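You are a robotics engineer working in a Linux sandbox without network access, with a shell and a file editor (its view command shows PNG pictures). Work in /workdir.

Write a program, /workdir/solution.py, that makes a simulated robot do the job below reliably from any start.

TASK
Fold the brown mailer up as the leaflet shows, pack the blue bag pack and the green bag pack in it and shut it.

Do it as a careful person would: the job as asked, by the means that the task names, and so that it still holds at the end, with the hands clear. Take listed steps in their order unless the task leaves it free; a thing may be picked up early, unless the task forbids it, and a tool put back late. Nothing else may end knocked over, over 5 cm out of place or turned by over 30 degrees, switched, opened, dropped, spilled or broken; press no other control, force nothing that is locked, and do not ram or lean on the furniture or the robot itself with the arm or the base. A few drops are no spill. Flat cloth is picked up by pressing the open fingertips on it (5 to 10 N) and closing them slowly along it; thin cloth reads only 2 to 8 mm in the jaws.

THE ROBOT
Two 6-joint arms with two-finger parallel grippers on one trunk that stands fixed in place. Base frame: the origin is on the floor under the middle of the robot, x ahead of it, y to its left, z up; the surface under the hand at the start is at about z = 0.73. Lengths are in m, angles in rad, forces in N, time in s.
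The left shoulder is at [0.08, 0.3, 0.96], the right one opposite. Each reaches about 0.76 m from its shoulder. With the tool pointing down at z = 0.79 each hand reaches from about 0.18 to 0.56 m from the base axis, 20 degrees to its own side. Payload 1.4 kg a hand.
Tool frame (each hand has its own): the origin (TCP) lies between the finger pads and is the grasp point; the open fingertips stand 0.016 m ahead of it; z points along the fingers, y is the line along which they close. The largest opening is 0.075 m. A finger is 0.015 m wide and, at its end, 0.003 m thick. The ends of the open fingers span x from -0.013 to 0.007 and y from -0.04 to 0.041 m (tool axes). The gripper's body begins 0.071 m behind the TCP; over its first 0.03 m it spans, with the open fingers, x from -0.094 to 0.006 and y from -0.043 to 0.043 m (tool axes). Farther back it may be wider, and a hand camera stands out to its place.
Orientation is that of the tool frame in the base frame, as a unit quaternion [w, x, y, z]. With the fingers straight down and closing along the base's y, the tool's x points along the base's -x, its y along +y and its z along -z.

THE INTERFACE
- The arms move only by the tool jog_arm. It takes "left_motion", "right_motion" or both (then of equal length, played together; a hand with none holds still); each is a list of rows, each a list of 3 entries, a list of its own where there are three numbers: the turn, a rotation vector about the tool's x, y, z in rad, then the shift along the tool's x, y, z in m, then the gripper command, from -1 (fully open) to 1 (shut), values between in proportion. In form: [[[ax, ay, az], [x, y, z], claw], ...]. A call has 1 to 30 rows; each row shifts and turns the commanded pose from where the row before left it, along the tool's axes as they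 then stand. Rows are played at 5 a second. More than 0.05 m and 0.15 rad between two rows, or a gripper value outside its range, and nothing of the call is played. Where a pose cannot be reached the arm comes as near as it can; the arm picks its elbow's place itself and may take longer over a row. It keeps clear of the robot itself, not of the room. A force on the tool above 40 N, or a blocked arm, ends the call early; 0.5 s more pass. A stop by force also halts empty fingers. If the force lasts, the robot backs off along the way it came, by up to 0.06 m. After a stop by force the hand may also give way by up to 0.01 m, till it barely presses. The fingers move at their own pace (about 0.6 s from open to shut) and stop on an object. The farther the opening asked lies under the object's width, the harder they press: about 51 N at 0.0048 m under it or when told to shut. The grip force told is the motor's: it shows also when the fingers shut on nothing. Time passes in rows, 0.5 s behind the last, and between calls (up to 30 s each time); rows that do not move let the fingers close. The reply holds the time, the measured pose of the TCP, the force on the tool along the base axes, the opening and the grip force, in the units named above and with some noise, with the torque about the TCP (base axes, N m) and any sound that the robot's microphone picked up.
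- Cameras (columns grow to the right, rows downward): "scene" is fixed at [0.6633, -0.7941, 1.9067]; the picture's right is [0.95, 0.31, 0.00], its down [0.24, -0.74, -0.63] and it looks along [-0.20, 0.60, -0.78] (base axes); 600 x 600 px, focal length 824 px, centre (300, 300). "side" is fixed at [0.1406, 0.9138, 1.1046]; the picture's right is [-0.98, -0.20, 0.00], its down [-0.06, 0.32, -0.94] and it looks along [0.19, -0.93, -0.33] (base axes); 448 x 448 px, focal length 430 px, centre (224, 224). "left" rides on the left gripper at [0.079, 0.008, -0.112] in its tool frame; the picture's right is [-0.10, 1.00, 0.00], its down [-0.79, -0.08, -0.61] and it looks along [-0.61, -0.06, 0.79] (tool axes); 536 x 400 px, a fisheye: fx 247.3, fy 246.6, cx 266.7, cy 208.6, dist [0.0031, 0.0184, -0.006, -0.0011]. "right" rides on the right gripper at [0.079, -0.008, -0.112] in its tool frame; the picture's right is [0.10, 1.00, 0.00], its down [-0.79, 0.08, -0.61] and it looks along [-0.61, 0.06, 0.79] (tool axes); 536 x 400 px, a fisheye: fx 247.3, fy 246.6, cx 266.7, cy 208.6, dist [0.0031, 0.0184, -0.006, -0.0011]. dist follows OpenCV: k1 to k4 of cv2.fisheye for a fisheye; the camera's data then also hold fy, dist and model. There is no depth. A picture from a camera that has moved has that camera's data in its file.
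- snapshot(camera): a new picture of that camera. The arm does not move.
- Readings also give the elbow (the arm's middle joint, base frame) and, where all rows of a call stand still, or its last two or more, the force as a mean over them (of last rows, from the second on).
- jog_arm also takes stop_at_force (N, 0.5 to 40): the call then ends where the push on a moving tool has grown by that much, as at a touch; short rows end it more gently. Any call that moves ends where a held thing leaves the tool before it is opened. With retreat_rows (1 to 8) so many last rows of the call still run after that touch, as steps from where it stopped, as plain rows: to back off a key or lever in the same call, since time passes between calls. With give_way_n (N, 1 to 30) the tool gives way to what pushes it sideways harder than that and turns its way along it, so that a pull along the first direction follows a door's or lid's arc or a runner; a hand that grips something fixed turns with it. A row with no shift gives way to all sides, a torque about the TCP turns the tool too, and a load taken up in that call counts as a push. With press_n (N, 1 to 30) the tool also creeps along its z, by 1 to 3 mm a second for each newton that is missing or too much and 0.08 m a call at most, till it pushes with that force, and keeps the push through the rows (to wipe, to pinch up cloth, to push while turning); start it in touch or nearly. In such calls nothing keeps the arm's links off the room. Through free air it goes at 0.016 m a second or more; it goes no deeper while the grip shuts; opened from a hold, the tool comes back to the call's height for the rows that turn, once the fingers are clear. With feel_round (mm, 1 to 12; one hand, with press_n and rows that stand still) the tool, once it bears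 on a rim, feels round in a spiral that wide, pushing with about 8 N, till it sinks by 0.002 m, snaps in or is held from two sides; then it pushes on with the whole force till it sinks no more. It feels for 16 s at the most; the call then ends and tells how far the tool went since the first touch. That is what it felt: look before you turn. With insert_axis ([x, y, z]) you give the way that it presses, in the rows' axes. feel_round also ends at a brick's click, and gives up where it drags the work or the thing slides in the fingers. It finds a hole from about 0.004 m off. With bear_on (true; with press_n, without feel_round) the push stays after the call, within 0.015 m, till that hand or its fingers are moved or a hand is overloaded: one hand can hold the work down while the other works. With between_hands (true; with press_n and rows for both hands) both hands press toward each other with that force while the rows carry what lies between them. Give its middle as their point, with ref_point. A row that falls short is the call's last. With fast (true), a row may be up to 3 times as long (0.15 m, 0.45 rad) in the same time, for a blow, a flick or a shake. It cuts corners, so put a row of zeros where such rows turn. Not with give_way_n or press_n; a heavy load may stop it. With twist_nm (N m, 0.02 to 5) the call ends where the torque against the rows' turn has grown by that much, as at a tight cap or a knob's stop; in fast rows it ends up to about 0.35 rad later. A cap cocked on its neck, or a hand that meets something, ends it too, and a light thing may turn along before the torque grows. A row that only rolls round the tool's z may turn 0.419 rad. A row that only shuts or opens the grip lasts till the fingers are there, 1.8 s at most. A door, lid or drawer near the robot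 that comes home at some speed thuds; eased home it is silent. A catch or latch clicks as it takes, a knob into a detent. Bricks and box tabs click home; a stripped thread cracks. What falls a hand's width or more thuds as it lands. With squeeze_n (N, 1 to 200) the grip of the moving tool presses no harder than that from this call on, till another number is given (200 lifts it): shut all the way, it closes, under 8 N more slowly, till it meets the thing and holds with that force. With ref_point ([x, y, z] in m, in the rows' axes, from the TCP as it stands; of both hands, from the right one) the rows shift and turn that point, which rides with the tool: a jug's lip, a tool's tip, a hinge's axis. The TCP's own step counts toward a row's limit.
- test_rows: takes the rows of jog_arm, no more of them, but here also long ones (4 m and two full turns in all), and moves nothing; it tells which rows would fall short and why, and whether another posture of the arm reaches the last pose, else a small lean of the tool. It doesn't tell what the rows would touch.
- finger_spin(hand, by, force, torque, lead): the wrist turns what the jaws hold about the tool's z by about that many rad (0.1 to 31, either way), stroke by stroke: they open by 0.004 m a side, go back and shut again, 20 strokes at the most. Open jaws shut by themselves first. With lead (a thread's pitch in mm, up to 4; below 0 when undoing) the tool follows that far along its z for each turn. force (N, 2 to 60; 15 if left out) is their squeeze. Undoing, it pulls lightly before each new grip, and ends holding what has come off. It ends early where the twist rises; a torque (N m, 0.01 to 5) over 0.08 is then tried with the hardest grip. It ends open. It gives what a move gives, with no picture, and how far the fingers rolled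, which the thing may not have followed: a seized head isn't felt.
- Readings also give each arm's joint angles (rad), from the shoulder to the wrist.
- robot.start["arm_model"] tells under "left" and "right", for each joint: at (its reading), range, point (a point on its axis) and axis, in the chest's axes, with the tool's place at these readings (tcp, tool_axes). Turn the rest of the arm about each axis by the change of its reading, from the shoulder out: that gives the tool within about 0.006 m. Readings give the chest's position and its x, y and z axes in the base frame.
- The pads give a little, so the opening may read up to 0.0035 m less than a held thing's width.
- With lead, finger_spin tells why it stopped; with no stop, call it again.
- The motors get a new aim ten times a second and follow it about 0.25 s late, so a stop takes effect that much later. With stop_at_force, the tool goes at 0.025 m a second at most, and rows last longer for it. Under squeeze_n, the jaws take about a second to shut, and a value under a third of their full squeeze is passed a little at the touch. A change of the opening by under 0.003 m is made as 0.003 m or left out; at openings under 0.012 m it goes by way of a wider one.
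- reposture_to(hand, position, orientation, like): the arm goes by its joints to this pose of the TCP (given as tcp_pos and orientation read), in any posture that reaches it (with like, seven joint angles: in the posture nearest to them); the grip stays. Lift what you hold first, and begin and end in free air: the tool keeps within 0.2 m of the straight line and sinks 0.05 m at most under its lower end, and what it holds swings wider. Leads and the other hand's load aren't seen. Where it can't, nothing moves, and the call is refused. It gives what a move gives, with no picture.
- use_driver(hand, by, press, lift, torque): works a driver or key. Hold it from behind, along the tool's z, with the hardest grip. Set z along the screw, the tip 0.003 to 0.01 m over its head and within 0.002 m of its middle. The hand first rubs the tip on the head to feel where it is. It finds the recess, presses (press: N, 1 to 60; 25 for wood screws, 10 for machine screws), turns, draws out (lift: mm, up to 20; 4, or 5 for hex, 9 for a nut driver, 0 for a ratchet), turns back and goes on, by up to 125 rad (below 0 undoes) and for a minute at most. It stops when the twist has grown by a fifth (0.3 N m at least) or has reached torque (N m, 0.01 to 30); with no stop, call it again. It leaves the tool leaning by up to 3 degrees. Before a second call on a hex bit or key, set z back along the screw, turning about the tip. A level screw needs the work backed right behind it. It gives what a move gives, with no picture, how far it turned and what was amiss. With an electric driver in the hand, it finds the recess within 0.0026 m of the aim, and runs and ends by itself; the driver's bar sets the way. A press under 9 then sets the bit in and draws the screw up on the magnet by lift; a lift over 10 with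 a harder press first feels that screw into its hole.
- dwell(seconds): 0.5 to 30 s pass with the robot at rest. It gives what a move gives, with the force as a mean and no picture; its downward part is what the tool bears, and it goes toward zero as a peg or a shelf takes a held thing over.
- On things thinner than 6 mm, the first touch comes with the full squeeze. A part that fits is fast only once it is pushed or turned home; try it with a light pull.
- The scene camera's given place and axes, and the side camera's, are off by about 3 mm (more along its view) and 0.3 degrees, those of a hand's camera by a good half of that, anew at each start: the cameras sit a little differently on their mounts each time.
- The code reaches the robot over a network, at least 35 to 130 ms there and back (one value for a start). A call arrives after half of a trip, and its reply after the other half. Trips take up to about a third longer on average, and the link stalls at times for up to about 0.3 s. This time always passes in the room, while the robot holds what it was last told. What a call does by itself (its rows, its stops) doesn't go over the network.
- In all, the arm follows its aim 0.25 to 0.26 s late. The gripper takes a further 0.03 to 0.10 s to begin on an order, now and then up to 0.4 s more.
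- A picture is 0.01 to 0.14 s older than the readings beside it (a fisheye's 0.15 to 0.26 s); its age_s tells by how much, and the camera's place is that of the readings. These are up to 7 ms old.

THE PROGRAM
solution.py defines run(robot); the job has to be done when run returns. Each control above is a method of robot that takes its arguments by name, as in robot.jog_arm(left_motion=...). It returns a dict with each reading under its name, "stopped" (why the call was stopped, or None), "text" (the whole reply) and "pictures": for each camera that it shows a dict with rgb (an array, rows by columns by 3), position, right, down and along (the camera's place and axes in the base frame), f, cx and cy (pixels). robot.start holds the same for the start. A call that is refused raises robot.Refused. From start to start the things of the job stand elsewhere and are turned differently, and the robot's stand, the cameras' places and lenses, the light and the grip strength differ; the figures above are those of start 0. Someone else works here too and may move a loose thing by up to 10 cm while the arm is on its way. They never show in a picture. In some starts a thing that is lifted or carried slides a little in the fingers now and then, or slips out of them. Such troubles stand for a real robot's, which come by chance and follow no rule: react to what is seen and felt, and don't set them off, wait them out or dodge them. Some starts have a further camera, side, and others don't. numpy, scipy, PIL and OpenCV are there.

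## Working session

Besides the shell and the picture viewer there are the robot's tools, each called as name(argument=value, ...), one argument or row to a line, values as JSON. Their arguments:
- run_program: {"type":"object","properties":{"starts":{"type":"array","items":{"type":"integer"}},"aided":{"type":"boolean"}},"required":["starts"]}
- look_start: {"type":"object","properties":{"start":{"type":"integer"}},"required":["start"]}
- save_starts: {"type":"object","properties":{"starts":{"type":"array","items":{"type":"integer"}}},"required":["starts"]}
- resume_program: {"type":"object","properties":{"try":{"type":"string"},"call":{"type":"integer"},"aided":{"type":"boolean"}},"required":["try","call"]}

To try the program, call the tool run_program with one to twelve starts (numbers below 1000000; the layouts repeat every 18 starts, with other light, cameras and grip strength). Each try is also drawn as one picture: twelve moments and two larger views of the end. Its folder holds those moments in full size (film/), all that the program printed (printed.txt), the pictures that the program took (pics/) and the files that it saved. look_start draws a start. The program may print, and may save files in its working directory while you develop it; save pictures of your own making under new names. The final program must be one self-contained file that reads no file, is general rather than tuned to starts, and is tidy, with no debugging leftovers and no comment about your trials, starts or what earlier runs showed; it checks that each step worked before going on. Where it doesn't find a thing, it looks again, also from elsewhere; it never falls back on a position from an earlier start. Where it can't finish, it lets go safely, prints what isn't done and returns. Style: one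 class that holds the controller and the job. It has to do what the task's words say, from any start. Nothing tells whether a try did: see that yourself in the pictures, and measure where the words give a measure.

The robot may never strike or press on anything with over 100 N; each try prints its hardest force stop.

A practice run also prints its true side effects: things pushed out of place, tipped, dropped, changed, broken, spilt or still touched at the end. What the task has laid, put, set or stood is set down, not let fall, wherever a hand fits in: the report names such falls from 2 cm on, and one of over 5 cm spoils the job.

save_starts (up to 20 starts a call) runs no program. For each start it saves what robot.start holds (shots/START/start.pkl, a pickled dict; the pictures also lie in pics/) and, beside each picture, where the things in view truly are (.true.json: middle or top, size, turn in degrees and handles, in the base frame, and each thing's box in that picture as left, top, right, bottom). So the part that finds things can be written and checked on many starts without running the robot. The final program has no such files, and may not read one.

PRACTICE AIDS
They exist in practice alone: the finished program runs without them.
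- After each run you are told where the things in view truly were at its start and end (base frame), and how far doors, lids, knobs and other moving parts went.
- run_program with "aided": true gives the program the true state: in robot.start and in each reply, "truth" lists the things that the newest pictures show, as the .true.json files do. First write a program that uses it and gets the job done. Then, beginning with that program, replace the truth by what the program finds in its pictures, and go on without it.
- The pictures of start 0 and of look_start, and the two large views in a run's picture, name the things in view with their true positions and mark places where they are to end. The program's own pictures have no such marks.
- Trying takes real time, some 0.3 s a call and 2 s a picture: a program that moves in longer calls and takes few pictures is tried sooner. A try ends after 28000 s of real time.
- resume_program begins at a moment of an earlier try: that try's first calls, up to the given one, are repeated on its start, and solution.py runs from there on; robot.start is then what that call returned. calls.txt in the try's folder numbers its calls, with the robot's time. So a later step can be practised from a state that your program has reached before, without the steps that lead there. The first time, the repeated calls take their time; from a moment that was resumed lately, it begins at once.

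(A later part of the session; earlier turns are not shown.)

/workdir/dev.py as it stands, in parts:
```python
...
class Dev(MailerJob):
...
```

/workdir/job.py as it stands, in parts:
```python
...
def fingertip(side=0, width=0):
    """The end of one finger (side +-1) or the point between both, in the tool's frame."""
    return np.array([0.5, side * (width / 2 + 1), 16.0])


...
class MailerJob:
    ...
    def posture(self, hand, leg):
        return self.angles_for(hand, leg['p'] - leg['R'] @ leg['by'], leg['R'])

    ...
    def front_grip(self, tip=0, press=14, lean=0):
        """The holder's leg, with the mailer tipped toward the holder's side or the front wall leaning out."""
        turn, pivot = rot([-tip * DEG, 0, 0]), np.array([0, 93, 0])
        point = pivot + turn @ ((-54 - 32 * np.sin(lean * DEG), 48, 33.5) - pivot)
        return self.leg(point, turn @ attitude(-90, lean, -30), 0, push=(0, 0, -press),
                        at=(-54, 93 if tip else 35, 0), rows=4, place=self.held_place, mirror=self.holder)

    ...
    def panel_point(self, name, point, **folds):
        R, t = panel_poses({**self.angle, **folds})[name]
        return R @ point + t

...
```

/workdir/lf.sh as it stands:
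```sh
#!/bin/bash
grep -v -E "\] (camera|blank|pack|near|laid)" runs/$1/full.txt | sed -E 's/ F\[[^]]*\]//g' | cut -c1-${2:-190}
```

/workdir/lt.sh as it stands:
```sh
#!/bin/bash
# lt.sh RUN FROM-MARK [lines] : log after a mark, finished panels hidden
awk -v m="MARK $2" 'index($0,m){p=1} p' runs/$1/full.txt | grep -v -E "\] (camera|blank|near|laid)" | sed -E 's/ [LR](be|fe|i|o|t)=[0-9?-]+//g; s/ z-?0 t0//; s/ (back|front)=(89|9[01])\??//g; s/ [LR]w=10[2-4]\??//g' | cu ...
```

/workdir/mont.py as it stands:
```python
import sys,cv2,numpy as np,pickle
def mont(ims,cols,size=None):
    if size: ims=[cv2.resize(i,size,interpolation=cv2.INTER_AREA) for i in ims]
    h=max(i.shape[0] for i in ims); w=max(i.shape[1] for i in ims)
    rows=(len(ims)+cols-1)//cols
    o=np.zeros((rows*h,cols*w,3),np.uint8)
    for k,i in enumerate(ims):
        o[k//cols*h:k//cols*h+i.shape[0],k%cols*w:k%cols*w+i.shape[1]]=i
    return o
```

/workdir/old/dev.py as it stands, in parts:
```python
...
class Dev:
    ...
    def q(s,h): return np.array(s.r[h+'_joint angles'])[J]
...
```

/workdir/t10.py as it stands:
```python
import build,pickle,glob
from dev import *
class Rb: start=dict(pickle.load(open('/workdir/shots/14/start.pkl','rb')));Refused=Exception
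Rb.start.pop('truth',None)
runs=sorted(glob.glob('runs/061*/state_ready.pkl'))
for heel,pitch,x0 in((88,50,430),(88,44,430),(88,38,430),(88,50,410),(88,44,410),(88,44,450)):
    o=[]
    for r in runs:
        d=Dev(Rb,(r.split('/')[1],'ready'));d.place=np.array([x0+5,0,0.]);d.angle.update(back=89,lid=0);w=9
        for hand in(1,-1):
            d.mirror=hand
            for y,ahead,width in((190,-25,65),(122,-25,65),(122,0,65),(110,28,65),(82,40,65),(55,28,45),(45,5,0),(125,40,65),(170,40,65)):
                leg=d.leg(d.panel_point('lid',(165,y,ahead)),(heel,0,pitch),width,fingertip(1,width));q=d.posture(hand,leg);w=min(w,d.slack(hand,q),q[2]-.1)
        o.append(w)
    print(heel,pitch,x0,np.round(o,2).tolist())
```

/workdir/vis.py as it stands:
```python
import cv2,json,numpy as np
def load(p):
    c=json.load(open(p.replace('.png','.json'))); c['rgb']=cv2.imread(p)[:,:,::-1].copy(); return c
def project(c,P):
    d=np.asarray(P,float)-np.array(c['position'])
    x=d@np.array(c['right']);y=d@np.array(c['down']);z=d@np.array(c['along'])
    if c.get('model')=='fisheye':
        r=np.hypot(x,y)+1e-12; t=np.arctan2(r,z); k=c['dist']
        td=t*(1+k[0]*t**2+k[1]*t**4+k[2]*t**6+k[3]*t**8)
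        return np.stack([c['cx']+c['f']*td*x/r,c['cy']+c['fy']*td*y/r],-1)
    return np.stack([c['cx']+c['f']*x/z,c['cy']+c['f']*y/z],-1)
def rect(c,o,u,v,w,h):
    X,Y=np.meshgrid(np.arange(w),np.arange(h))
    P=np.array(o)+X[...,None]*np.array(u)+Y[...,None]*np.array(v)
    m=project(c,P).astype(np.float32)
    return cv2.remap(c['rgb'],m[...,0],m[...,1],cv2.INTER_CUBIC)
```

```bash
cd /workdir && for s in 18 23 24; do echo == $s; ./lt.sh 061_start$s crease_tuck 40 210; done; echo; ./lf.sh 061_start23 170 | grep -n -E "STOP|REACH|WITHDRAW|MARK" | head -50
```

```text
== 18
MARK crease_tuck 387 t=1084.8
[391] lowered r[-29.1   0.5 130.3] F[0.1 0.7 3.6] w50.2 l[58.7 -2.8 40.6] F[2.5 2.5 3.4] w0.0 | [456 -46  99] lid=46 tuck=66
[396] pushed r[ -7.4   0.2 114.2] F[-9.9  5.8  5.9] w50.5 l[57.1 -4.5 40. ] F[6.1 0.8 1.3] w0.0 | [458 -45  99] lid=45 tuck=116
[400] down r[-17.7  -2.   70.7] F[-4.6 -0.4  4.2] w50.5 l[57.6 -3.7 39. ] F[7.3 2.  2.2] w0.0 | [459 -45  99] lid=71 tuck=116
STOP 401 stopped in row 1 (right hand): the held thing left the tool; the commanded pose is now the measured one []
[408] look [456.2 -41.6  99.4] 0.98 408 err [-2.8 -0.6  0.4] t0 lid=40(38) tuck=66(68)
[412] lowered r[-26.6   4.9 128.9] F[ 0.3 -0.   1.9] w49.9 l[57.6 -0.  42.5] F[2.6 2.5 3. ] w0.0 | [460 -41  99] lid=45 tuck=71
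[417] pushed r[  5.3  -1.7 127.1] F[-7.6  4.3  5.5] w50.2 l[57.9 -1.5 40.1] F[7.3 1.1 0.8] w0.0 | [471 -48 104] z16 t17 lid=51 tuck=116
[421] down r[-15.   -1.   71.7] F[-5.4 -1.   3.3] w50.5 l[57.8  0.  36.6] F[7.7 1.3 0.1] w0.0 | [466 -42 100] z2 t3 lid=76 tuck=116
STOP 422 stopped in row 8 (right hand): the held thing left the tool; the commanded pose is now the measured one []
[429] look [461.9 -39.1  99.2] 0.98 374 err [-3.1 -1.1  0.2] t0 lid=68(67) tuck=104(103)
MARK tuck_lid 429 t=1151.1
[432] pressed r[-27.6   9.4  59.3] F[-0.1  1.8 14.3] w0.0 | [462 -42  99] lid=92 tuck=88
[437] look [458.5 -42.5  99. ] 0.92 381 err [-3.5 -0.5  0. ] t0 lid=92(92) tuck=89(88)
MARK press_lid 437 t=1185.9
== 23
MARK crease_tuck 462 t=1203.7
[466] lowered r[-29.6   2.2 133. ] F[ 0.6 -0.7  2.8] w50.0 l[54.4  4.7 45.1] F[1.5 2.7 2.7] w0.0 | [456 -39  98] lid=42 tuck=68
[471] pushed r[ -6.9   3.3 113.4] F[-9.6  5.3  5.4] w50.4 l[54.7  1.3 45.1] F[5.7 2.2 1.2] w0.0 | [456 -39  99] lid=42 tuck=116
[475] down r[-16.8  -1.1  77.4] F[-5.5  0.4  6.8] w50.8 l[54.7  1.3 44.8] F[6.2 1.8 0.2] w0.0 | [459 -38 100] lid=65 tuck=116
STOP 476 stopped in row 10 (right hand): the held thing left the tool; the commanded pose is now the measured one []
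[483] look [456.9 -47.2 100.2] 0.83 466 err [-3.1 -9.2  0.2] t0 lid=36(34) tuck=67(68)
[487] lowered r[-27.5   5.7 126. ] F[0.4 0.1 2.9] w50.0 l[56.4 -0.7 45.7] F[2.3 3.6 2.2] w0.0 | [460 -38 100] lid=46 tuck=71
[492] pushed r[ -4.    8.1 117.3] F[-8.6  4.1  6. ] w50.4 l[55.8  1.1 42. ] F[8.3 0.4 1.4] w0.0 | [460 -37 100] lid=43 tuck=116
[496] down r[-16.   -0.5  73.2] F[-5.  -1.4  4. ] w50.4 l[55.8  0.8 41.8] F[7.5 0.8 0. ] w0.0 | [466 -36 102] lid=71 tuck=116
STOP 497 stopped in row 8 (right hand): the held thing left the tool; the commanded pose is now the measured one []
[504] look [464.2 -45.1 102.5] 0.83 439 err [-2.8 -9.1  0.5] t0 lid=40(39) tuck=68(69)
[508] lowered r[-35.8   5.2 111.4] F[ 0.2 -0.2  2.5] w50.0 l[56.7  0.5 44.1] F[2.6 3.7 3.5] w0.0 | [467 -36 102] lid=53 tuck=74
[513] pushed r[-10.8   7.8 100. ] F[-7.   3.5  5.4] w50.4 l[55.6  0.4 41.9] F[5.8 1.4 0.9] w0.0 | [466 -35 102] lid=51 tuck=116
[517] down r[-15.4   6.2  74.9] F[-6.7  2.1  7.8] w51.1 l[55.8  0.8 41.3] F[ 6.9  2.1 -0.2] w0.0 | [467 -35 102] lid=67 tuck=116
STOP 518 stopped in row 10 (right hand): the held thing left the tool; the commanded pose is now the measured one []
[525] look [466.7 -43.4 103.4] 0.83 436 err [-2.3 -9.4  0.4] t0 lid=41(39) tuck=68(69)
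[529] lowered r[-28.8   4.2 123.8] F[-0.4 -1.3  2.1] w50.0 l[57.9  0.1 44.4] F[1.5 3.  2.6] w0.0 | [470 -34 103] lid=46 tuck=73
[534] pushed r[ -1.3   6.  118.5] F[-9.9  3.7  5.1] w50.4 l[57.3  2.4 40.1] F[8.4 2.7 0.4] w0.0 | [471 -33 103] z2 t2 lid=43 tuck=116
[538] down r[-14.   -2.5  75.8] F[-7.2 -0.5  4.5] w50.8 l[56.4  4.  38.7] F[8.6 2.6 1.3] w0.0 | [476 -31 105] lid=69 tuck=116
STOP 539 stopped in row 8 (right hand): the held thing left the tool; the commanded pose is now the measured one []
[546] look [473.1 -39.8 105.5] 0.88 386 err [-2.9 -9.8  0.5] t0 lid=62(62) tuck=102(104)
[550] lowered r[-14.9   2.5 119.8] F[-1.3 -0.6 -2.1] w50.0 l[61.3 -0.2 38.3] F[3.5 2.9 3.3] w0.0 | [475 -25 104] lid=42 tuck=89
[555] pushed r[  3.5   3.8 126.2] F[-6.5  0.   5.5] w50.4 l[58.8  0.5 38.5] F[ 7.6  0.5 -1. ] w0.0 | [478 -29 105] z2 t2 lid=38 tuck=116
[559] down r[-14.    1.7  75.4] F[-5.3  0.3  6.3] w50.8 l[57.9  3.  36.9] F[ 6.5  0.9 -0.6] w0.0 | [479 -29 105] lid=68 tuck=116
STOP 560 stopped in row 9 (right hand): the held thing left the tool; the commanded pose is now the measured one []
[567] look [476.7 -37.4 105.1] 0.85 407 err [-2.3 -9.4  0.1] t0 lid=62(61) tuck=102(104)
[567] WITHDRAW the panel lid does not stay folded
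== 24
MARK crease_tuck 375 t=1057.1
[379] lowered r[-30.7  -1.1 140.3] F[ 1.4 -0.1  4.5] w50.0 l[58.6  0.  41.4] F[2.4 3.4 2.8] w0.0 | [446 -50  97] lid=34 tuck=72
[384] pushed r[  7.1  -5.6 127.6] F[-5.7  3.7  3.4] w50.8 l[55.   0.6 41.8] F[5.7 2.3 1.5] w0.0 | [454 -52  99] lid=18 tuck=116
[388] down r[  7.2 -28.1 121.7] F[-5.5  2.2 12. ] w51.1 l[55.3  1.2 40.7] F[6.5 1.6 2.3] w0.0 | [473 -46 105] lid=22 tuck=116
[393] look [445.6 -49.9  97.1] 0.00 364 err [174.6 -34.9  -0.9] t24 lid=96(11) tuck=100(111)
[397] look [445.6 -49.9  97.1] 0.00 379 err [ 84.6 -41.9  -0.9] t24 lid=96(11) tuck=100(111)
[401] look [445.6 -49.9  97.1] 0.00 339 err [-169.4  -36.9    6.1] t14 lid=96(10) tuck=100(112)
[401] WITHDRAW the mailer is not seen

4:STOP 37 stopped in row 17 (right hand): the force on the tool passed its limit at 40 N (the readings are from after the stop); the commanded pose is now the measured one 
5:[37] WITHDRAW stopped in row 17 (right hand): the force on the tool passed its limit at 40 N (the readings are from after the stop)
7:MARK ready 110 t=243.4
12:MARK start_front_wall 131 t=293.7
17:MARK start_back_wall 144 t=351.2
23:MARK stand_back_wall 166 t=458.1
28:MARK fold_ear1-1 181 t=516.0
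31:MARK fold_ear11 188 t=559.9
37:MARK fold_ear-1-1 209 t=624.4
40:MARK fold_ear-11 216 t=668.1
50:MARK roll_side-1 237 t=712.4
61:MARK roll_side1 266 t=766.6
70:MARK blue 298 t=832.0
80:MARK green 334 t=913.4
83:REACH 342 left 17 23 [-0.15  1.37  0.44  1.59  0.74  1.19]
84:[342] WITHDRAW reach
88:REACH 366 left 10 26 [-0.28  1.08  0.73  1.6   0.92  0.52]
89:[366] WITHDRAW reach
93:REACH 390 left 8 27 [-0.32  1.    0.81  1.61  0.97  0.32]
94:[390] WITHDRAW reach
100:MARK fold_wing1 422 t=1080.1
106:MARK fold_wing-1 444 t=1145.2
111:MARK crease_tuck 462 t=1203.7
115:STOP 476 stopped in row 10 (right hand): the held thing left the tool; the commanded pose is now the measured one []
120:STOP 497 stopped in row 8 (right hand): the held thing left the tool; the commanded pose is now the measured one []
125:STOP 518 stopped in row 10 (right hand): the held thing left the tool; the commanded pose is now the measured one []
130:STOP 539 stopped in row 8 (right hand): the held thing left the tool; the commanded pose is now the measured one []
135:STOP 560 stopped in row 9 (right hand): the held thing left the tool; the commanded pose is now the measured one []
137:[567] WITHDRAW the panel lid does not stay folded
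```

```bash
cd /workdir && head -40 runs/061_start23/full.txt | cut -c1-220; cat show.py | head -40; ls runs/061_start23 runs/061_start23/film; sed -n 30,45p runs/061_start23/calls.txt | cut -c1-200
```

```text
[2] blank [ 349.   120.2 -128.2] 0.87 142 err [-4.  -7.8 -0.2]
[4] camera [ -5.1 -18.5  -5.1] [-1.  -3.   0.9] 0.93 101
[6] camera [10.2 -9.8  2.1] [-0.2  0.5 -0.7] 0.86 90
[9] camera [2.7 8.3 0.4] [-0.6  1.6  1.6] 0.92 113
[11] camera [-4.2  0.7 -2. ] [ 0.2 -1.7  0.4] 0.96 160
[13] camera [ 1.1 -9.7 -0.1] [ 1.9 -1.3  3.5] 0.86 141
[15] camera [ 3.1 -0.7 -3.9] [1.  0.3 0.2] 0.75 160
[17] camera [ 2.1 -2.6 -1.4] [ 0.1 -0.5  0.3] 0.94 72
[19] camera [-1.1 -1.8  1.4] [-0.3  0.2  0.1] 0.98 182
[20] blank [ 348.9  120.1 -128.2] 0.84 145 err [-4.1 -7.9 -0.2]
[22] pack blue [428. 412.   0.] 0.83 err [-3. -9. -2.]
[24] pack green [ 400. -304.  120.] 0.73 err [ -2. -10.  -2.]
[26] near green [ 397.5 -300.5  122. ] 0.70 err [-4.5 -6.5  0. ]
[28] near green [ 399.5 -301.5  122. ] 0.62 err [-2.5 -7.5  0. ]
[29] astride r[300.1 297.2   1.9] F[ 1.2 -2.2  1.5] w74.9 | [ 353  128 -128] z-0 t0 
[30] gripped r[300.  297.5   1.6] F[ 0.5 -0.2  2.5] w54.4 | [ 353  128 -128] z-0 t0 
[31] aside r[429.7 406.    1.2] F[ 0.  -0.9  2. ] w54.4 | [ 353  128 -128] z-0 t0 
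[33] laid green [ 405.3 -469.5    0. ] 0.65 err [-1.7 -6.5  1. ]
[35] blank [ 349.   120.1 -128.2] 0.86 148 err [-4.  -7.9 -0.2]
STOP 37 stopped in row 17 (right hand): the force on the tool passed its limit at 40 N (the readings are from after the stop); the commanded pose is now the measured one []
[37] WITHDRAW stopped in row 17 (right hand): the force on the tool passed its limit at 40 N (the readings are from after the stop)
[55] look [ 369.6  106.  -119.4] 0.62 551 err [-3.4 -7.  -0.4] t0 
[57] blank [ 369.   105.  -119.3] 0.94 152 err [-4.  -8.  -0.3]
[61] blank [ 370.8   77.2 -112.1] 0.94 156 err [-3.2 -8.8 -0.1]
[65] blank [ 375.6   73.6 -101.4] 0.95 150 err [-3.4 -8.4  0.6]
[69] blank [380.1  65.8 -88.6] 0.94 158 err [-2.9 -8.2  0.4]
[73] blank [413.5  51.2 -71.6] 0.97 171 err [-3.5 -7.8  0.4]
[77] blank [434.1  44.5 -64.9] 0.96 188 err [-2.9 -8.5  0.1]
[79] camera [-4.6  1.7 -4.7] [ 0.2 -0.2  0.6] 0.99 136
[81] camera [ 0.1 -2.3 -3.1] [-1.9 -0.4  0.5] 0.95 132
[83] camera [1.5 3.1 1.2] [0.3 0.3 0.3] 0.96 144
[85] camera [-0.   0.6 -0.4] [ 0.3  0.2 -0.5] 0.97 128
[87] camera [-1.6 -1.  -0.9] [0.2 0.  0.2] 0.99 177
[89] camera [3.  1.4 1.1] [-0.3  0.1 -0.5] 0.98 122
[91] camera [ 0.5 -0.1 -0.1] [-0.4  0.2 -0. ] 0.96 150
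[93] camera [ 1.2 -0.1 -0.5] [ 0.1  0.  -0.5] 0.98 164
[95] camera [-1.8 -0.   1.1] [-0.3  0.5 -0.2] 0.97 145
[97] camera [ 2.  -2.4 -0.9] [ 0.5 -0.4  0.2] 0.93 162
[99] camera [ 1.2 -3.6 -1.9] [ 0.2 -0.4 -0.1] 0.98 136
[101] camera [-1.4 -0.  -2.5] [-0.2 -1.  -0.3] 0.97 154
import sys,glob,pickle,cv2,os
from mont import *
# show.py cams [run] [from] [to] [cols] [scale]
run=sys.argv[2] if len(sys.argv)>2 and sys.argv[2]!='-' else sorted(glob.glob('runs/*'))[-1][5:]
a=int(sys.argv[3]) if len(sys.argv)>3 else 0;b=int(sys.argv[4]) if len(sys.argv)>4 else 10**6
cols=int(sys.argv[5]) if len(sys.argv)>5 else 4;sc=float(sys.argv[6]) if len(sys.argv)>6 else 0.75
from vis import project
D=pickle.load(open(f'runs/{run}/log.pkl','rb'));ims=[]
for e in D['log']:
    if e['kind']=='snap' and e['c'] in sys.argv[1].split(',') and a<=e['n']<=b:
        im=e['cam']['rgb'][:,:,::-1].copy()
        if e['c'] in('scene','side'):
            c=np.array(e['truth']['brown mailer']['centre'] if e.get('truth') else e['centre'])+[0,0,0.05];u=project(e['cam'],c);k=e['cam']['f']/np.linalg.norm(c-e['cam']['position'])
            z=536/(0.46*k);im=cv2.warpAffine(im,np.array([[z,0,268-z*u[0]],[0,z,200-z*u[1]]]),(536,400),flags=cv2.INTER_CUBIC)
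        cv2.putText(im,str(e['n']),(5,25),0,0.9,(0,0,255),2);ims.append(cv2.resize(im,None,fx=sc,fy=sc,interpolation=cv2.INTER_AREA))
cv2.imwrite('v/a.png',mont(ims,cols));print(len(ims))
runs/061_start23:
calls.txt
film
film.png
full.txt
log.pkl
pics
printed.txt
solution.py
state_blue.pkl
state_crease_tuck.pkl
state_fold_ear-1-1.pkl
state_fold_ear-11.pkl
state_fold_ear1-1.pkl
state_fold_ear11.pkl
state_fold_wing-1.pkl
state_fold_wing1.pkl
state_green.pkl
state_ready.pkl
state_roll_side-1.pkl
state_roll_side1.pkl
state_stand_back_wall.pkl
state_start_back_wall.pkl
state_start_front_wall.pkl

runs/061_start23/film:
00_0s.png
01_100s.png
02_225s.png
03_391s.png
04_570s.png
05_722s.png
06_913s.png
07_1003s.png
08_1090s.png
09_1169s.png
10_1271s.png
11_1385s.png
30 58.9 s jog_arm
31 63.3 s jog_arm
32 66.1 s jog_arm
33 66.2 s snapshot
34 68.5 s jog_arm
35 68.6 s snapshot
36 71.6 s jog_arm
37 75.6 s jog_arm
38 77.0 s jog_arm
39 78.4 s jog_arm
40 79.8 s jog_arm
41 81.2 s jog_arm
42 83.5 s jog_arm
43 85.1 s jog_arm
44 88.5 s jog_arm
45 89.9 s jog_arm
```

```bash
cd /workdir && cat > t11.py <<'E'
import pickle,numpy as np
np.set_printoptions(precision=3,suppress=True,linewidth=200)
D=pickle.load(open('runs/061_start23/log.pkl','rb'))
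for e in D['log']:
    if e['n'] in(36,37,38):
        r=e['r']
        for h in('left','right'): print(e['n'],h,r[h+'_tcp_pos'],r[h+'_wrist_force'],r[h+'_joint angles'],r[h+'_elbow'])
        if e['n']==37: print(r['text'][:600])
E
python t11.py; grep -i -E "force|side eff" runs/061_start23/printed.txt | head; python show.py scene 061_start23 35 57 3 1
```

```text
36 left [0.4296, 0.1844, 0.7825] [1.1, 0.1, 2.0] [0.234, 0.581, 0.0, 1.895, 0.454, 1.211, -0.876] [0.2209, 0.262, 1.181]
36 right [0.3179, -0.0887, 0.7787] [-0.4, 1.0, 2.6] [0.637, 0.403, 0.0, 2.218, 0.208, 1.37, -0.4] [0.1591, -0.2258, 1.203]
37 left [0.4386, 0.1774, 0.7463] [-0.1, 0.7, 2.0] [0.244, 0.689, 0.0, 1.892, 0.325, 1.213, -0.852] [0.242, 0.2539, 1.1638]
37 right [0.4151, -0.1118, 0.7444] [2.4, 0.1, -0.1] [0.44, 0.677, 0.0, 1.932, 0.216, 1.312, -0.586] [0.2281, -0.221, 1.166]
time_s: 75.6
left_tcp_pos: [0.4386, 0.1774, 0.7463]
left_orientation: [0.163, 0.527, 0.823, -0.134]
left_wrist_force: [-0.1, 0.7, 2.0]
left_ft_torque: [0.03, -0.02, 0.01]
left_grip_width: 0.0
left_finger_force: 42.5
left_joint angles: [0.244, 0.689, 0.0, 1.892, 0.325, 1.213, -0.852]
left_elbow: [0.242, 0.2539, 1.1638]
right_tcp_pos: [0.4151, -0.1118, 0.7444]
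right_orientation: [0.164, -0.499, 0.843, 0.115]
right_wrist_force: [2.4, 0.1, -0.1]
right_ft_torque: [0.0, 0.04, 0.03]
right_grip_width: 0.0
right_finger_force: 0.0
right_joint angles: [0.44, 0.677, 0.0, 1.932, 0.216, 1.312, -0.586]
right
38 left [0.4355, 0.1764, 0.7476] [-4.4, 0.4, 0.7] [0.243, 0.691, 0.0, 1.883, 0.354, 1.192, -0.883] [0.2429, 0.255, 1.164]
38 right [0.4139, -0.1111, 0.7445] [3.0, 0.2, 0.4] [0.442, 0.677, 0.0, 1.934, 0.216, 1.312, -0.583] [0.2281, -0.221, 1.166]
Setback: stopped in row 17 (right hand): the force on the tool passed its limit at 40 N (the readings are from after the stop).
3
```

View /workdir/runs/061_start23/film/00_0s.png

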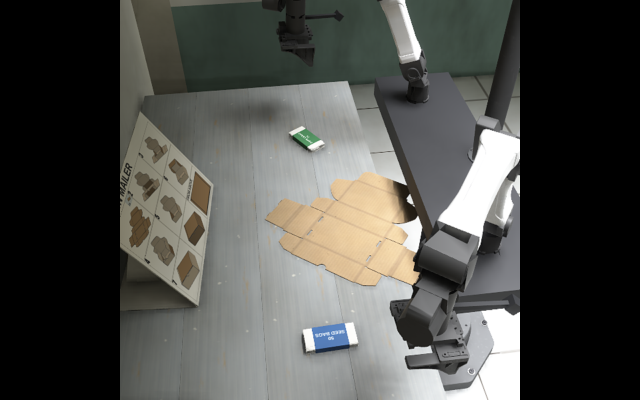

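```bash
cd /workdir && sed -i 's/for heel,pitch,x0 in(.*):/for heel,pitch,x0 in((88,50,430),(88,44,430),(88,40,430),(88,36,430),(88,44,415),(88,40,415),(80,44,430),(96,44,430)):/' t10.py && python t10.py; cat ed.py build.py; cat dry2.py; grep -n "limit\|depth" runs/061_start*/full.txt | head -3
```

```text
88 50 430 [0.15, 0.16, 0.15, 0.16, 0.15, -0.01, 0.2, 0.05, 0.17]
88 44 430 [0.19, 0.16, 0.19, 0.16, 0.15, 0.07, 0.2, 0.11, 0.21]
88 40 430 [0.2, 0.16, 0.21, 0.15, 0.14, 0.1, 0.19, 0.13, 0.23]
88 36 430 [0.21, 0.15, 0.21, 0.14, 0.13, 0.12, 0.19, 0.14, 0.23]
88 44 415 [0.24, 0.15, 0.21, 0.15, 0.14, 0.15, 0.19, 0.16, 0.22]
88 40 415 [0.23, 0.15, 0.21, 0.14, 0.13, 0.14, 0.18, 0.16, 0.22]
80 44 430 [-0.4, -0.29, -0.39, 0.08, -0.09, -0.5, -0.19, -0.48, -0.36]
96 44 430 [0.05, -0.04, 0.02, -0.04, -0.05, -0.04, -0.0, -0.03, 0.04]
def sub(f,a,b,n=1):
    f=f if '/' in f or '.' in f else __import__('glob').glob(f'src/{f}*')[0]
    s=open(f).read();assert s.count(a)==n,(f,a,s.count(a));open(f,'w').write(s.replace(a,b))
import glob
open('/workdir/job.py','w').write(''.join(open(f).read() for f in sorted(glob.glob('/workdir/src/*.py'))))
"""dry run of the whole chain from a 'ready' state"""
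from dry import *
run=sys.argv[1]
d=Dev(Rb,(run,'ready'));d.held_place=d.place;d.loose=();d.attempt=0;d.holder=None
def look(*a):
    hands=[h for h in NAME if h!=d.holder];d.go({h:d.aside(h) for h in hands},rest=3)
d.look=look;d.align_blank=lambda:None;d.check_grip=lambda *a:None
d.read_width=lambda h:10 if d.angle['outer',1]<80 and d.angle['back']>80 else 60;d.picture=lambda c:None
d.search_pack=lambda n,v,near,top=17:(near,1.);d.report=lambda *a:None
def g(n,h,p): d.go({h:d.free((*p[:2],5),(0,0,-20),0)});return np.r_[p[:2],0],(0,0,-20)
d.grip_pack=g
def mark(n):
    print('---',n,d.n,d.place)
    d.watch={'stand_back_wall':['l','tf','llW','rlW'],'green':['tf'],'fold_wing-1':['tf','l','llW','rlW'],'crease_tuck':None}.get(n,getattr(d,'watch',None))
d.mark=mark
s0=Dev.slide
def slide(s,*a,**k):
    w,s.watch=getattr(s,'watch',None),None;s0(s,*a,**k);s.watch=w
Dev.slide=slide
for f in(d.raise_walls,d.fold_ears,d.roll_sides,d.pack,d.fold_flaps,d.shut): f()
runs/061_start23/full.txt:20:STOP 37 stopped in row 17 (right hand): the force on the tool passed its limit at 40 N (the readings are from after the stop); the commanded pose is now the measured one []
runs/061_start23/full.txt:21:[37] WITHDRAW stopped in row 17 (right hand): the force on the tool passed its limit at 40 N (the readings are from after the stop)
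```

```bash
cd /workdir && cat > t10.py <<'E'
import build,pickle,glob
from dev import *
class Rb: start=dict(pickle.load(open('/workdir/shots/14/start.pkl','rb')));Refused=Exception
Rb.start.pop('truth',None)
runs=sorted(glob.glob('runs/061*/state_ready.pkl'))
ds=[Dev(Rb,(r.split('/')[1],'ready')) for r in runs]
for heel,pitch,x0 in((88,50,430),(88,42,430),(90,42,430),(88,42,415),(90,42,415),(88,42,400),(90,38,415)):
  for yaw in(-4,4):
    o=[]
    for d in ds:
        d.angle.update(back=89,lid=0);w=(9,)
        for hand in(1,-1):
            d.mirror=hand;d.place=np.array([x0+5,0,yaw*hand*1.])
            for y,ahead,width in((190,-25,65),(122,-25,65),(122,0,65),(110,28,65),(82,40,65),(55,28,45),(45,5,0),(125,40,65),(170,40,65)):
                leg=d.leg(d.panel_point('lid',(165,y,ahead)),(heel,0,pitch),width,fingertip(1,width));q=d.posture(hand,leg)
                lo,hi=d.links[hand]['range'].T;s=np.minimum(q-lo,hi-q);w=min(w,(s.min(),int(s.argmin())+1),(q[2]-.1,0))
        o.append(f'{w[0]:.2f}/{w[1]}')
    print(heel,pitch,x0,yaw,*o)
E
python t10.py; for s in 25 26; do ./lt.sh 061_start$s green 14 170; done
```

```text
88 50 430 -4 -0.38/4 -0.27/4 -0.37/4 0.10/4 -0.16/4 -0.48/4 -0.19/4 -0.46/4 -0.35/4
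88 50 430 4 0.15/6 0.06/6 0.12/6 0.06/6 0.05/6 0.06/6 0.10/6 0.07/6 0.13/6
88 42 430 -4 -0.30/4 -0.14/4 -0.27/4 0.18/4 0.05/4 -0.40/4 0.05/4 -0.38/4 -0.25/4
88 42 430 4 0.16/6 0.07/6 0.13/6 0.06/6 0.06/6 0.07/6 0.11/6 0.08/6 0.14/6
90 42 430 -4 -0.18/4 0.10/4 -0.02/4 0.19/6 0.16/4 -0.32/4 0.16/4 -0.28/4 -0.00/4
90 42 430 4 0.11/6 0.02/6 0.08/6 0.02/6 0.01/6 0.02/6 0.06/6 0.03/6 0.10/6
88 42 415 -4 0.04/4 0.15/4 0.07/4 0.23/6 0.19/4 -0.25/4 0.20/4 -0.08/4 0.09/4
88 42 415 4 0.14/6 0.06/6 0.12/6 0.05/6 0.05/6 0.06/6 0.10/6 0.07/6 0.13/6
90 42 415 -4 0.14/4 0.19/6 0.16/4 0.18/6 0.17/6 0.01/4 0.23/6 0.06/4 0.18/4
90 42 415 4 0.10/6 0.01/6 0.07/6 0.00/6 -0.00/6 0.01/6 0.05/6 0.02/6 0.08/6
88 42 400 -4 0.18/4 0.23/6 0.18/4 0.22/6 0.21/6 0.08/4 0.26/6 0.10/4 0.21/4
88 42 400 4 0.13/6 0.05/6 0.11/6 0.04/6 0.03/6 0.05/6 0.08/6 0.06/6 0.12/6
90 38 415 -4 0.16/4 0.18/6 0.18/4 0.17/6 0.17/6 0.05/4 0.22/6 0.09/4 0.20/4
90 38 415 4 0.10/6 0.01/6 0.07/6 0.00/6 -0.00/6 0.01/6 0.05/6 0.02/6 0.09/6
MARK green 323 t=881.8
[326] grip front wall r[-59.3  50.   36.5] F[-0.3  3.5  4.9] w2.7 | [445 -26 -47]
[331] look [426.1   4.6   1.4] 0.88 257 err [ 4.1 -0.4  1.4] t0 lid=0(-1)
[334] flat l[ 53.9  58.3 112. ] F[3.4 5.1 0.5] w5.1 | [423   4   0] Lw=172
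[339] look [426.4   2.6   1.1] 0.84 258 err [ 2.4 -1.4  1.1] t0 lid=1(-0) Lw=101(104)
MARK fold_wing1 339 t=941.4
[345] look [427.9   0.9   0.5] 0.58 476 err [ 4.9 -3.1  0.5] t0 lid=1(-0)
[348] grip front wall l[-56.5  52.   32.8] F[-3.   4.1  3.5] w2.3 | [422   2   2]
[353] look [431.7   0.8   2.2] 0.65 285 err [6.7 0.8 1.2] t0 lid=1(-0)
REACH 353 right 9 26 [-0.28  1.02  0.81  1.6   0.94  0.52]
[353] WITHDRAW reach
[369] look [431.9   0.9   1.4] 0.74 450 err [ 3.9 -0.1  0.4] t0 lid=1(-1) Rw=2(0)
[372] grip front wall l[-55.1  52.7  35.3] F[-3.9  5.2  5. ] w2.7 | [428  -1   2]
[377] look [433.6  -2.5   2.2] 0.75 256 err [4.6 1.5 0.2] t0 lid=1(-1)
MARK green 329 t=875.1
[332] grip front wall r[-52.   47.9  34.5] F[0.5 3.4 2.2] w2.6 | [444 -35 -54] z0 t1
[337] look [438.8  -3.8  -2.1] 0.78 276 err [  1.8 -11.8  -0.1] t0 lid=0(-1)
REACH 337 left 12 26 [-0.22  1.19  0.58  1.6   0.9   0.72]
[337] WITHDRAW reach
[353] look [440.7  -5.5  -4.8] 0.74 435 err [ -0.3 -11.5   0.2] t0 lid=-0(-1) Lw=-2(1)
[356] grip front wall r[-53.8  46.2  34.8] F[-2.8  3.7  2.4] w2.6 | [442   5  -6]
[361] look [437.6  -0.9  -1.9] 0.71 248 err [  0.6 -11.9   0.1] t0 lid=-0(-1)
REACH 361 left 13 26 [-0.2   1.23  0.55  1.59  0.88  0.81]
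[361] WITHDRAW reach
[377] look [439.2  -0.8  -3.6] 0.89 443 err [  2.2 -10.8   0.4] t0 lid=0(-1) Lw=2(1)
[380] grip front wall r[-55.5  45.4  35.5] F[-3.8  3.6  2.2] w2.6 | [439   9  -5]
[385] look [438.9  -2.7  -2.4] 0.77 289 err [  2.9 -11.7  -0.4] t0 lid=1(-1)
REACH 385 left 11 26 [-0.24  1.15  0.62  1.6   0.93  0.62]
```

```bash
cd /workdir && cat > t12.py <<'E'
import build,pickle,glob
from dev import *
class Rb: start=dict(pickle.load(open('/workdir/shots/14/start.pkl','rb')));Refused=Exception
Rb.start.pop('truth',None)
runs=sorted(glob.glob('runs/061*/state_ready.pkl'))
ds=[Dev(Rb,(r.split('/')[1],'ready')) for r in runs]
def sl(d,hand,leg):
    q=d.posture(hand,leg);lo,hi=d.links[hand]['range'].T;s=np.minimum(q-lo,hi-q);return min((s.min(),int(s.argmin())+1),(q[2]-.1,0))
for x0 in(415,430):
 for y0 in(-40,0,30,60):
  o=[]
  for yaw0 in(-4,0,4,8):
    w=(9,);wh=(9,)
    for d in ds:
        d.angle.update(back=89,lid=0)
        for hand in(1,-1):
          for yaw in(-4,4):
            d.mirror=hand;d.held_place=d.place=np.array([x0+8,y0*hand,(yaw0+yaw)*hand*1.]);d.holder=-hand
            for y,ahead,width in((190,-25,65),(122,-25,65),(110,28,65),(55,28,45),(45,5,0),(170,40,65)):
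                w=min(w,sl(d,hand,d.leg(d.panel_point('lid',(165,y,ahead)),(88,0,44),width,fingertip(1,width))))
            wh=min(wh,sl(d,-hand,d.front_grip()))
    o.append(f'{w[0]:.2f}/{w[1]} ({wh[0]:.2f}/{wh[1]})')
  print(x0,y0,*o)
E
python t12.py
```

```text
415 -40 -0.50/0 (0.83/3) -0.11/4 (0.85/6) -0.16/6 (0.76/6) -0.25/6 (0.66/6)
415 0 -0.57/0 (0.92/3) -0.32/4 (0.94/3) -0.04/6 (0.86/6) -0.14/6 (0.77/6)
415 30 -0.64/0 (0.99/3) -0.43/4 (1.02/3) 0.05/4 (0.93/6) -0.04/6 (0.84/6)
415 60 -0.71/0 (1.08/5) -0.54/4 (1.05/5) -0.16/4 (1.00/6) 0.06/6 (0.91/6)
430 -40 -0.67/0 (0.90/3) -0.34/0 (0.83/6) -0.15/6 (0.74/6) -0.24/6 (0.64/6)
430 0 -0.73/0 (0.98/3) -0.44/0 (0.93/6) -0.03/6 (0.84/6) -0.13/6 (0.75/6)
430 30 -0.78/0 (1.05/5) -0.53/4 (1.00/6) -0.28/4 (0.91/6) -0.03/6 (0.82/6)
430 60 -0.85/0 (1.07/5) -0.63/0 (1.03/4) -0.43/4 (0.97/4) 0.05/4 (0.88/6)
```

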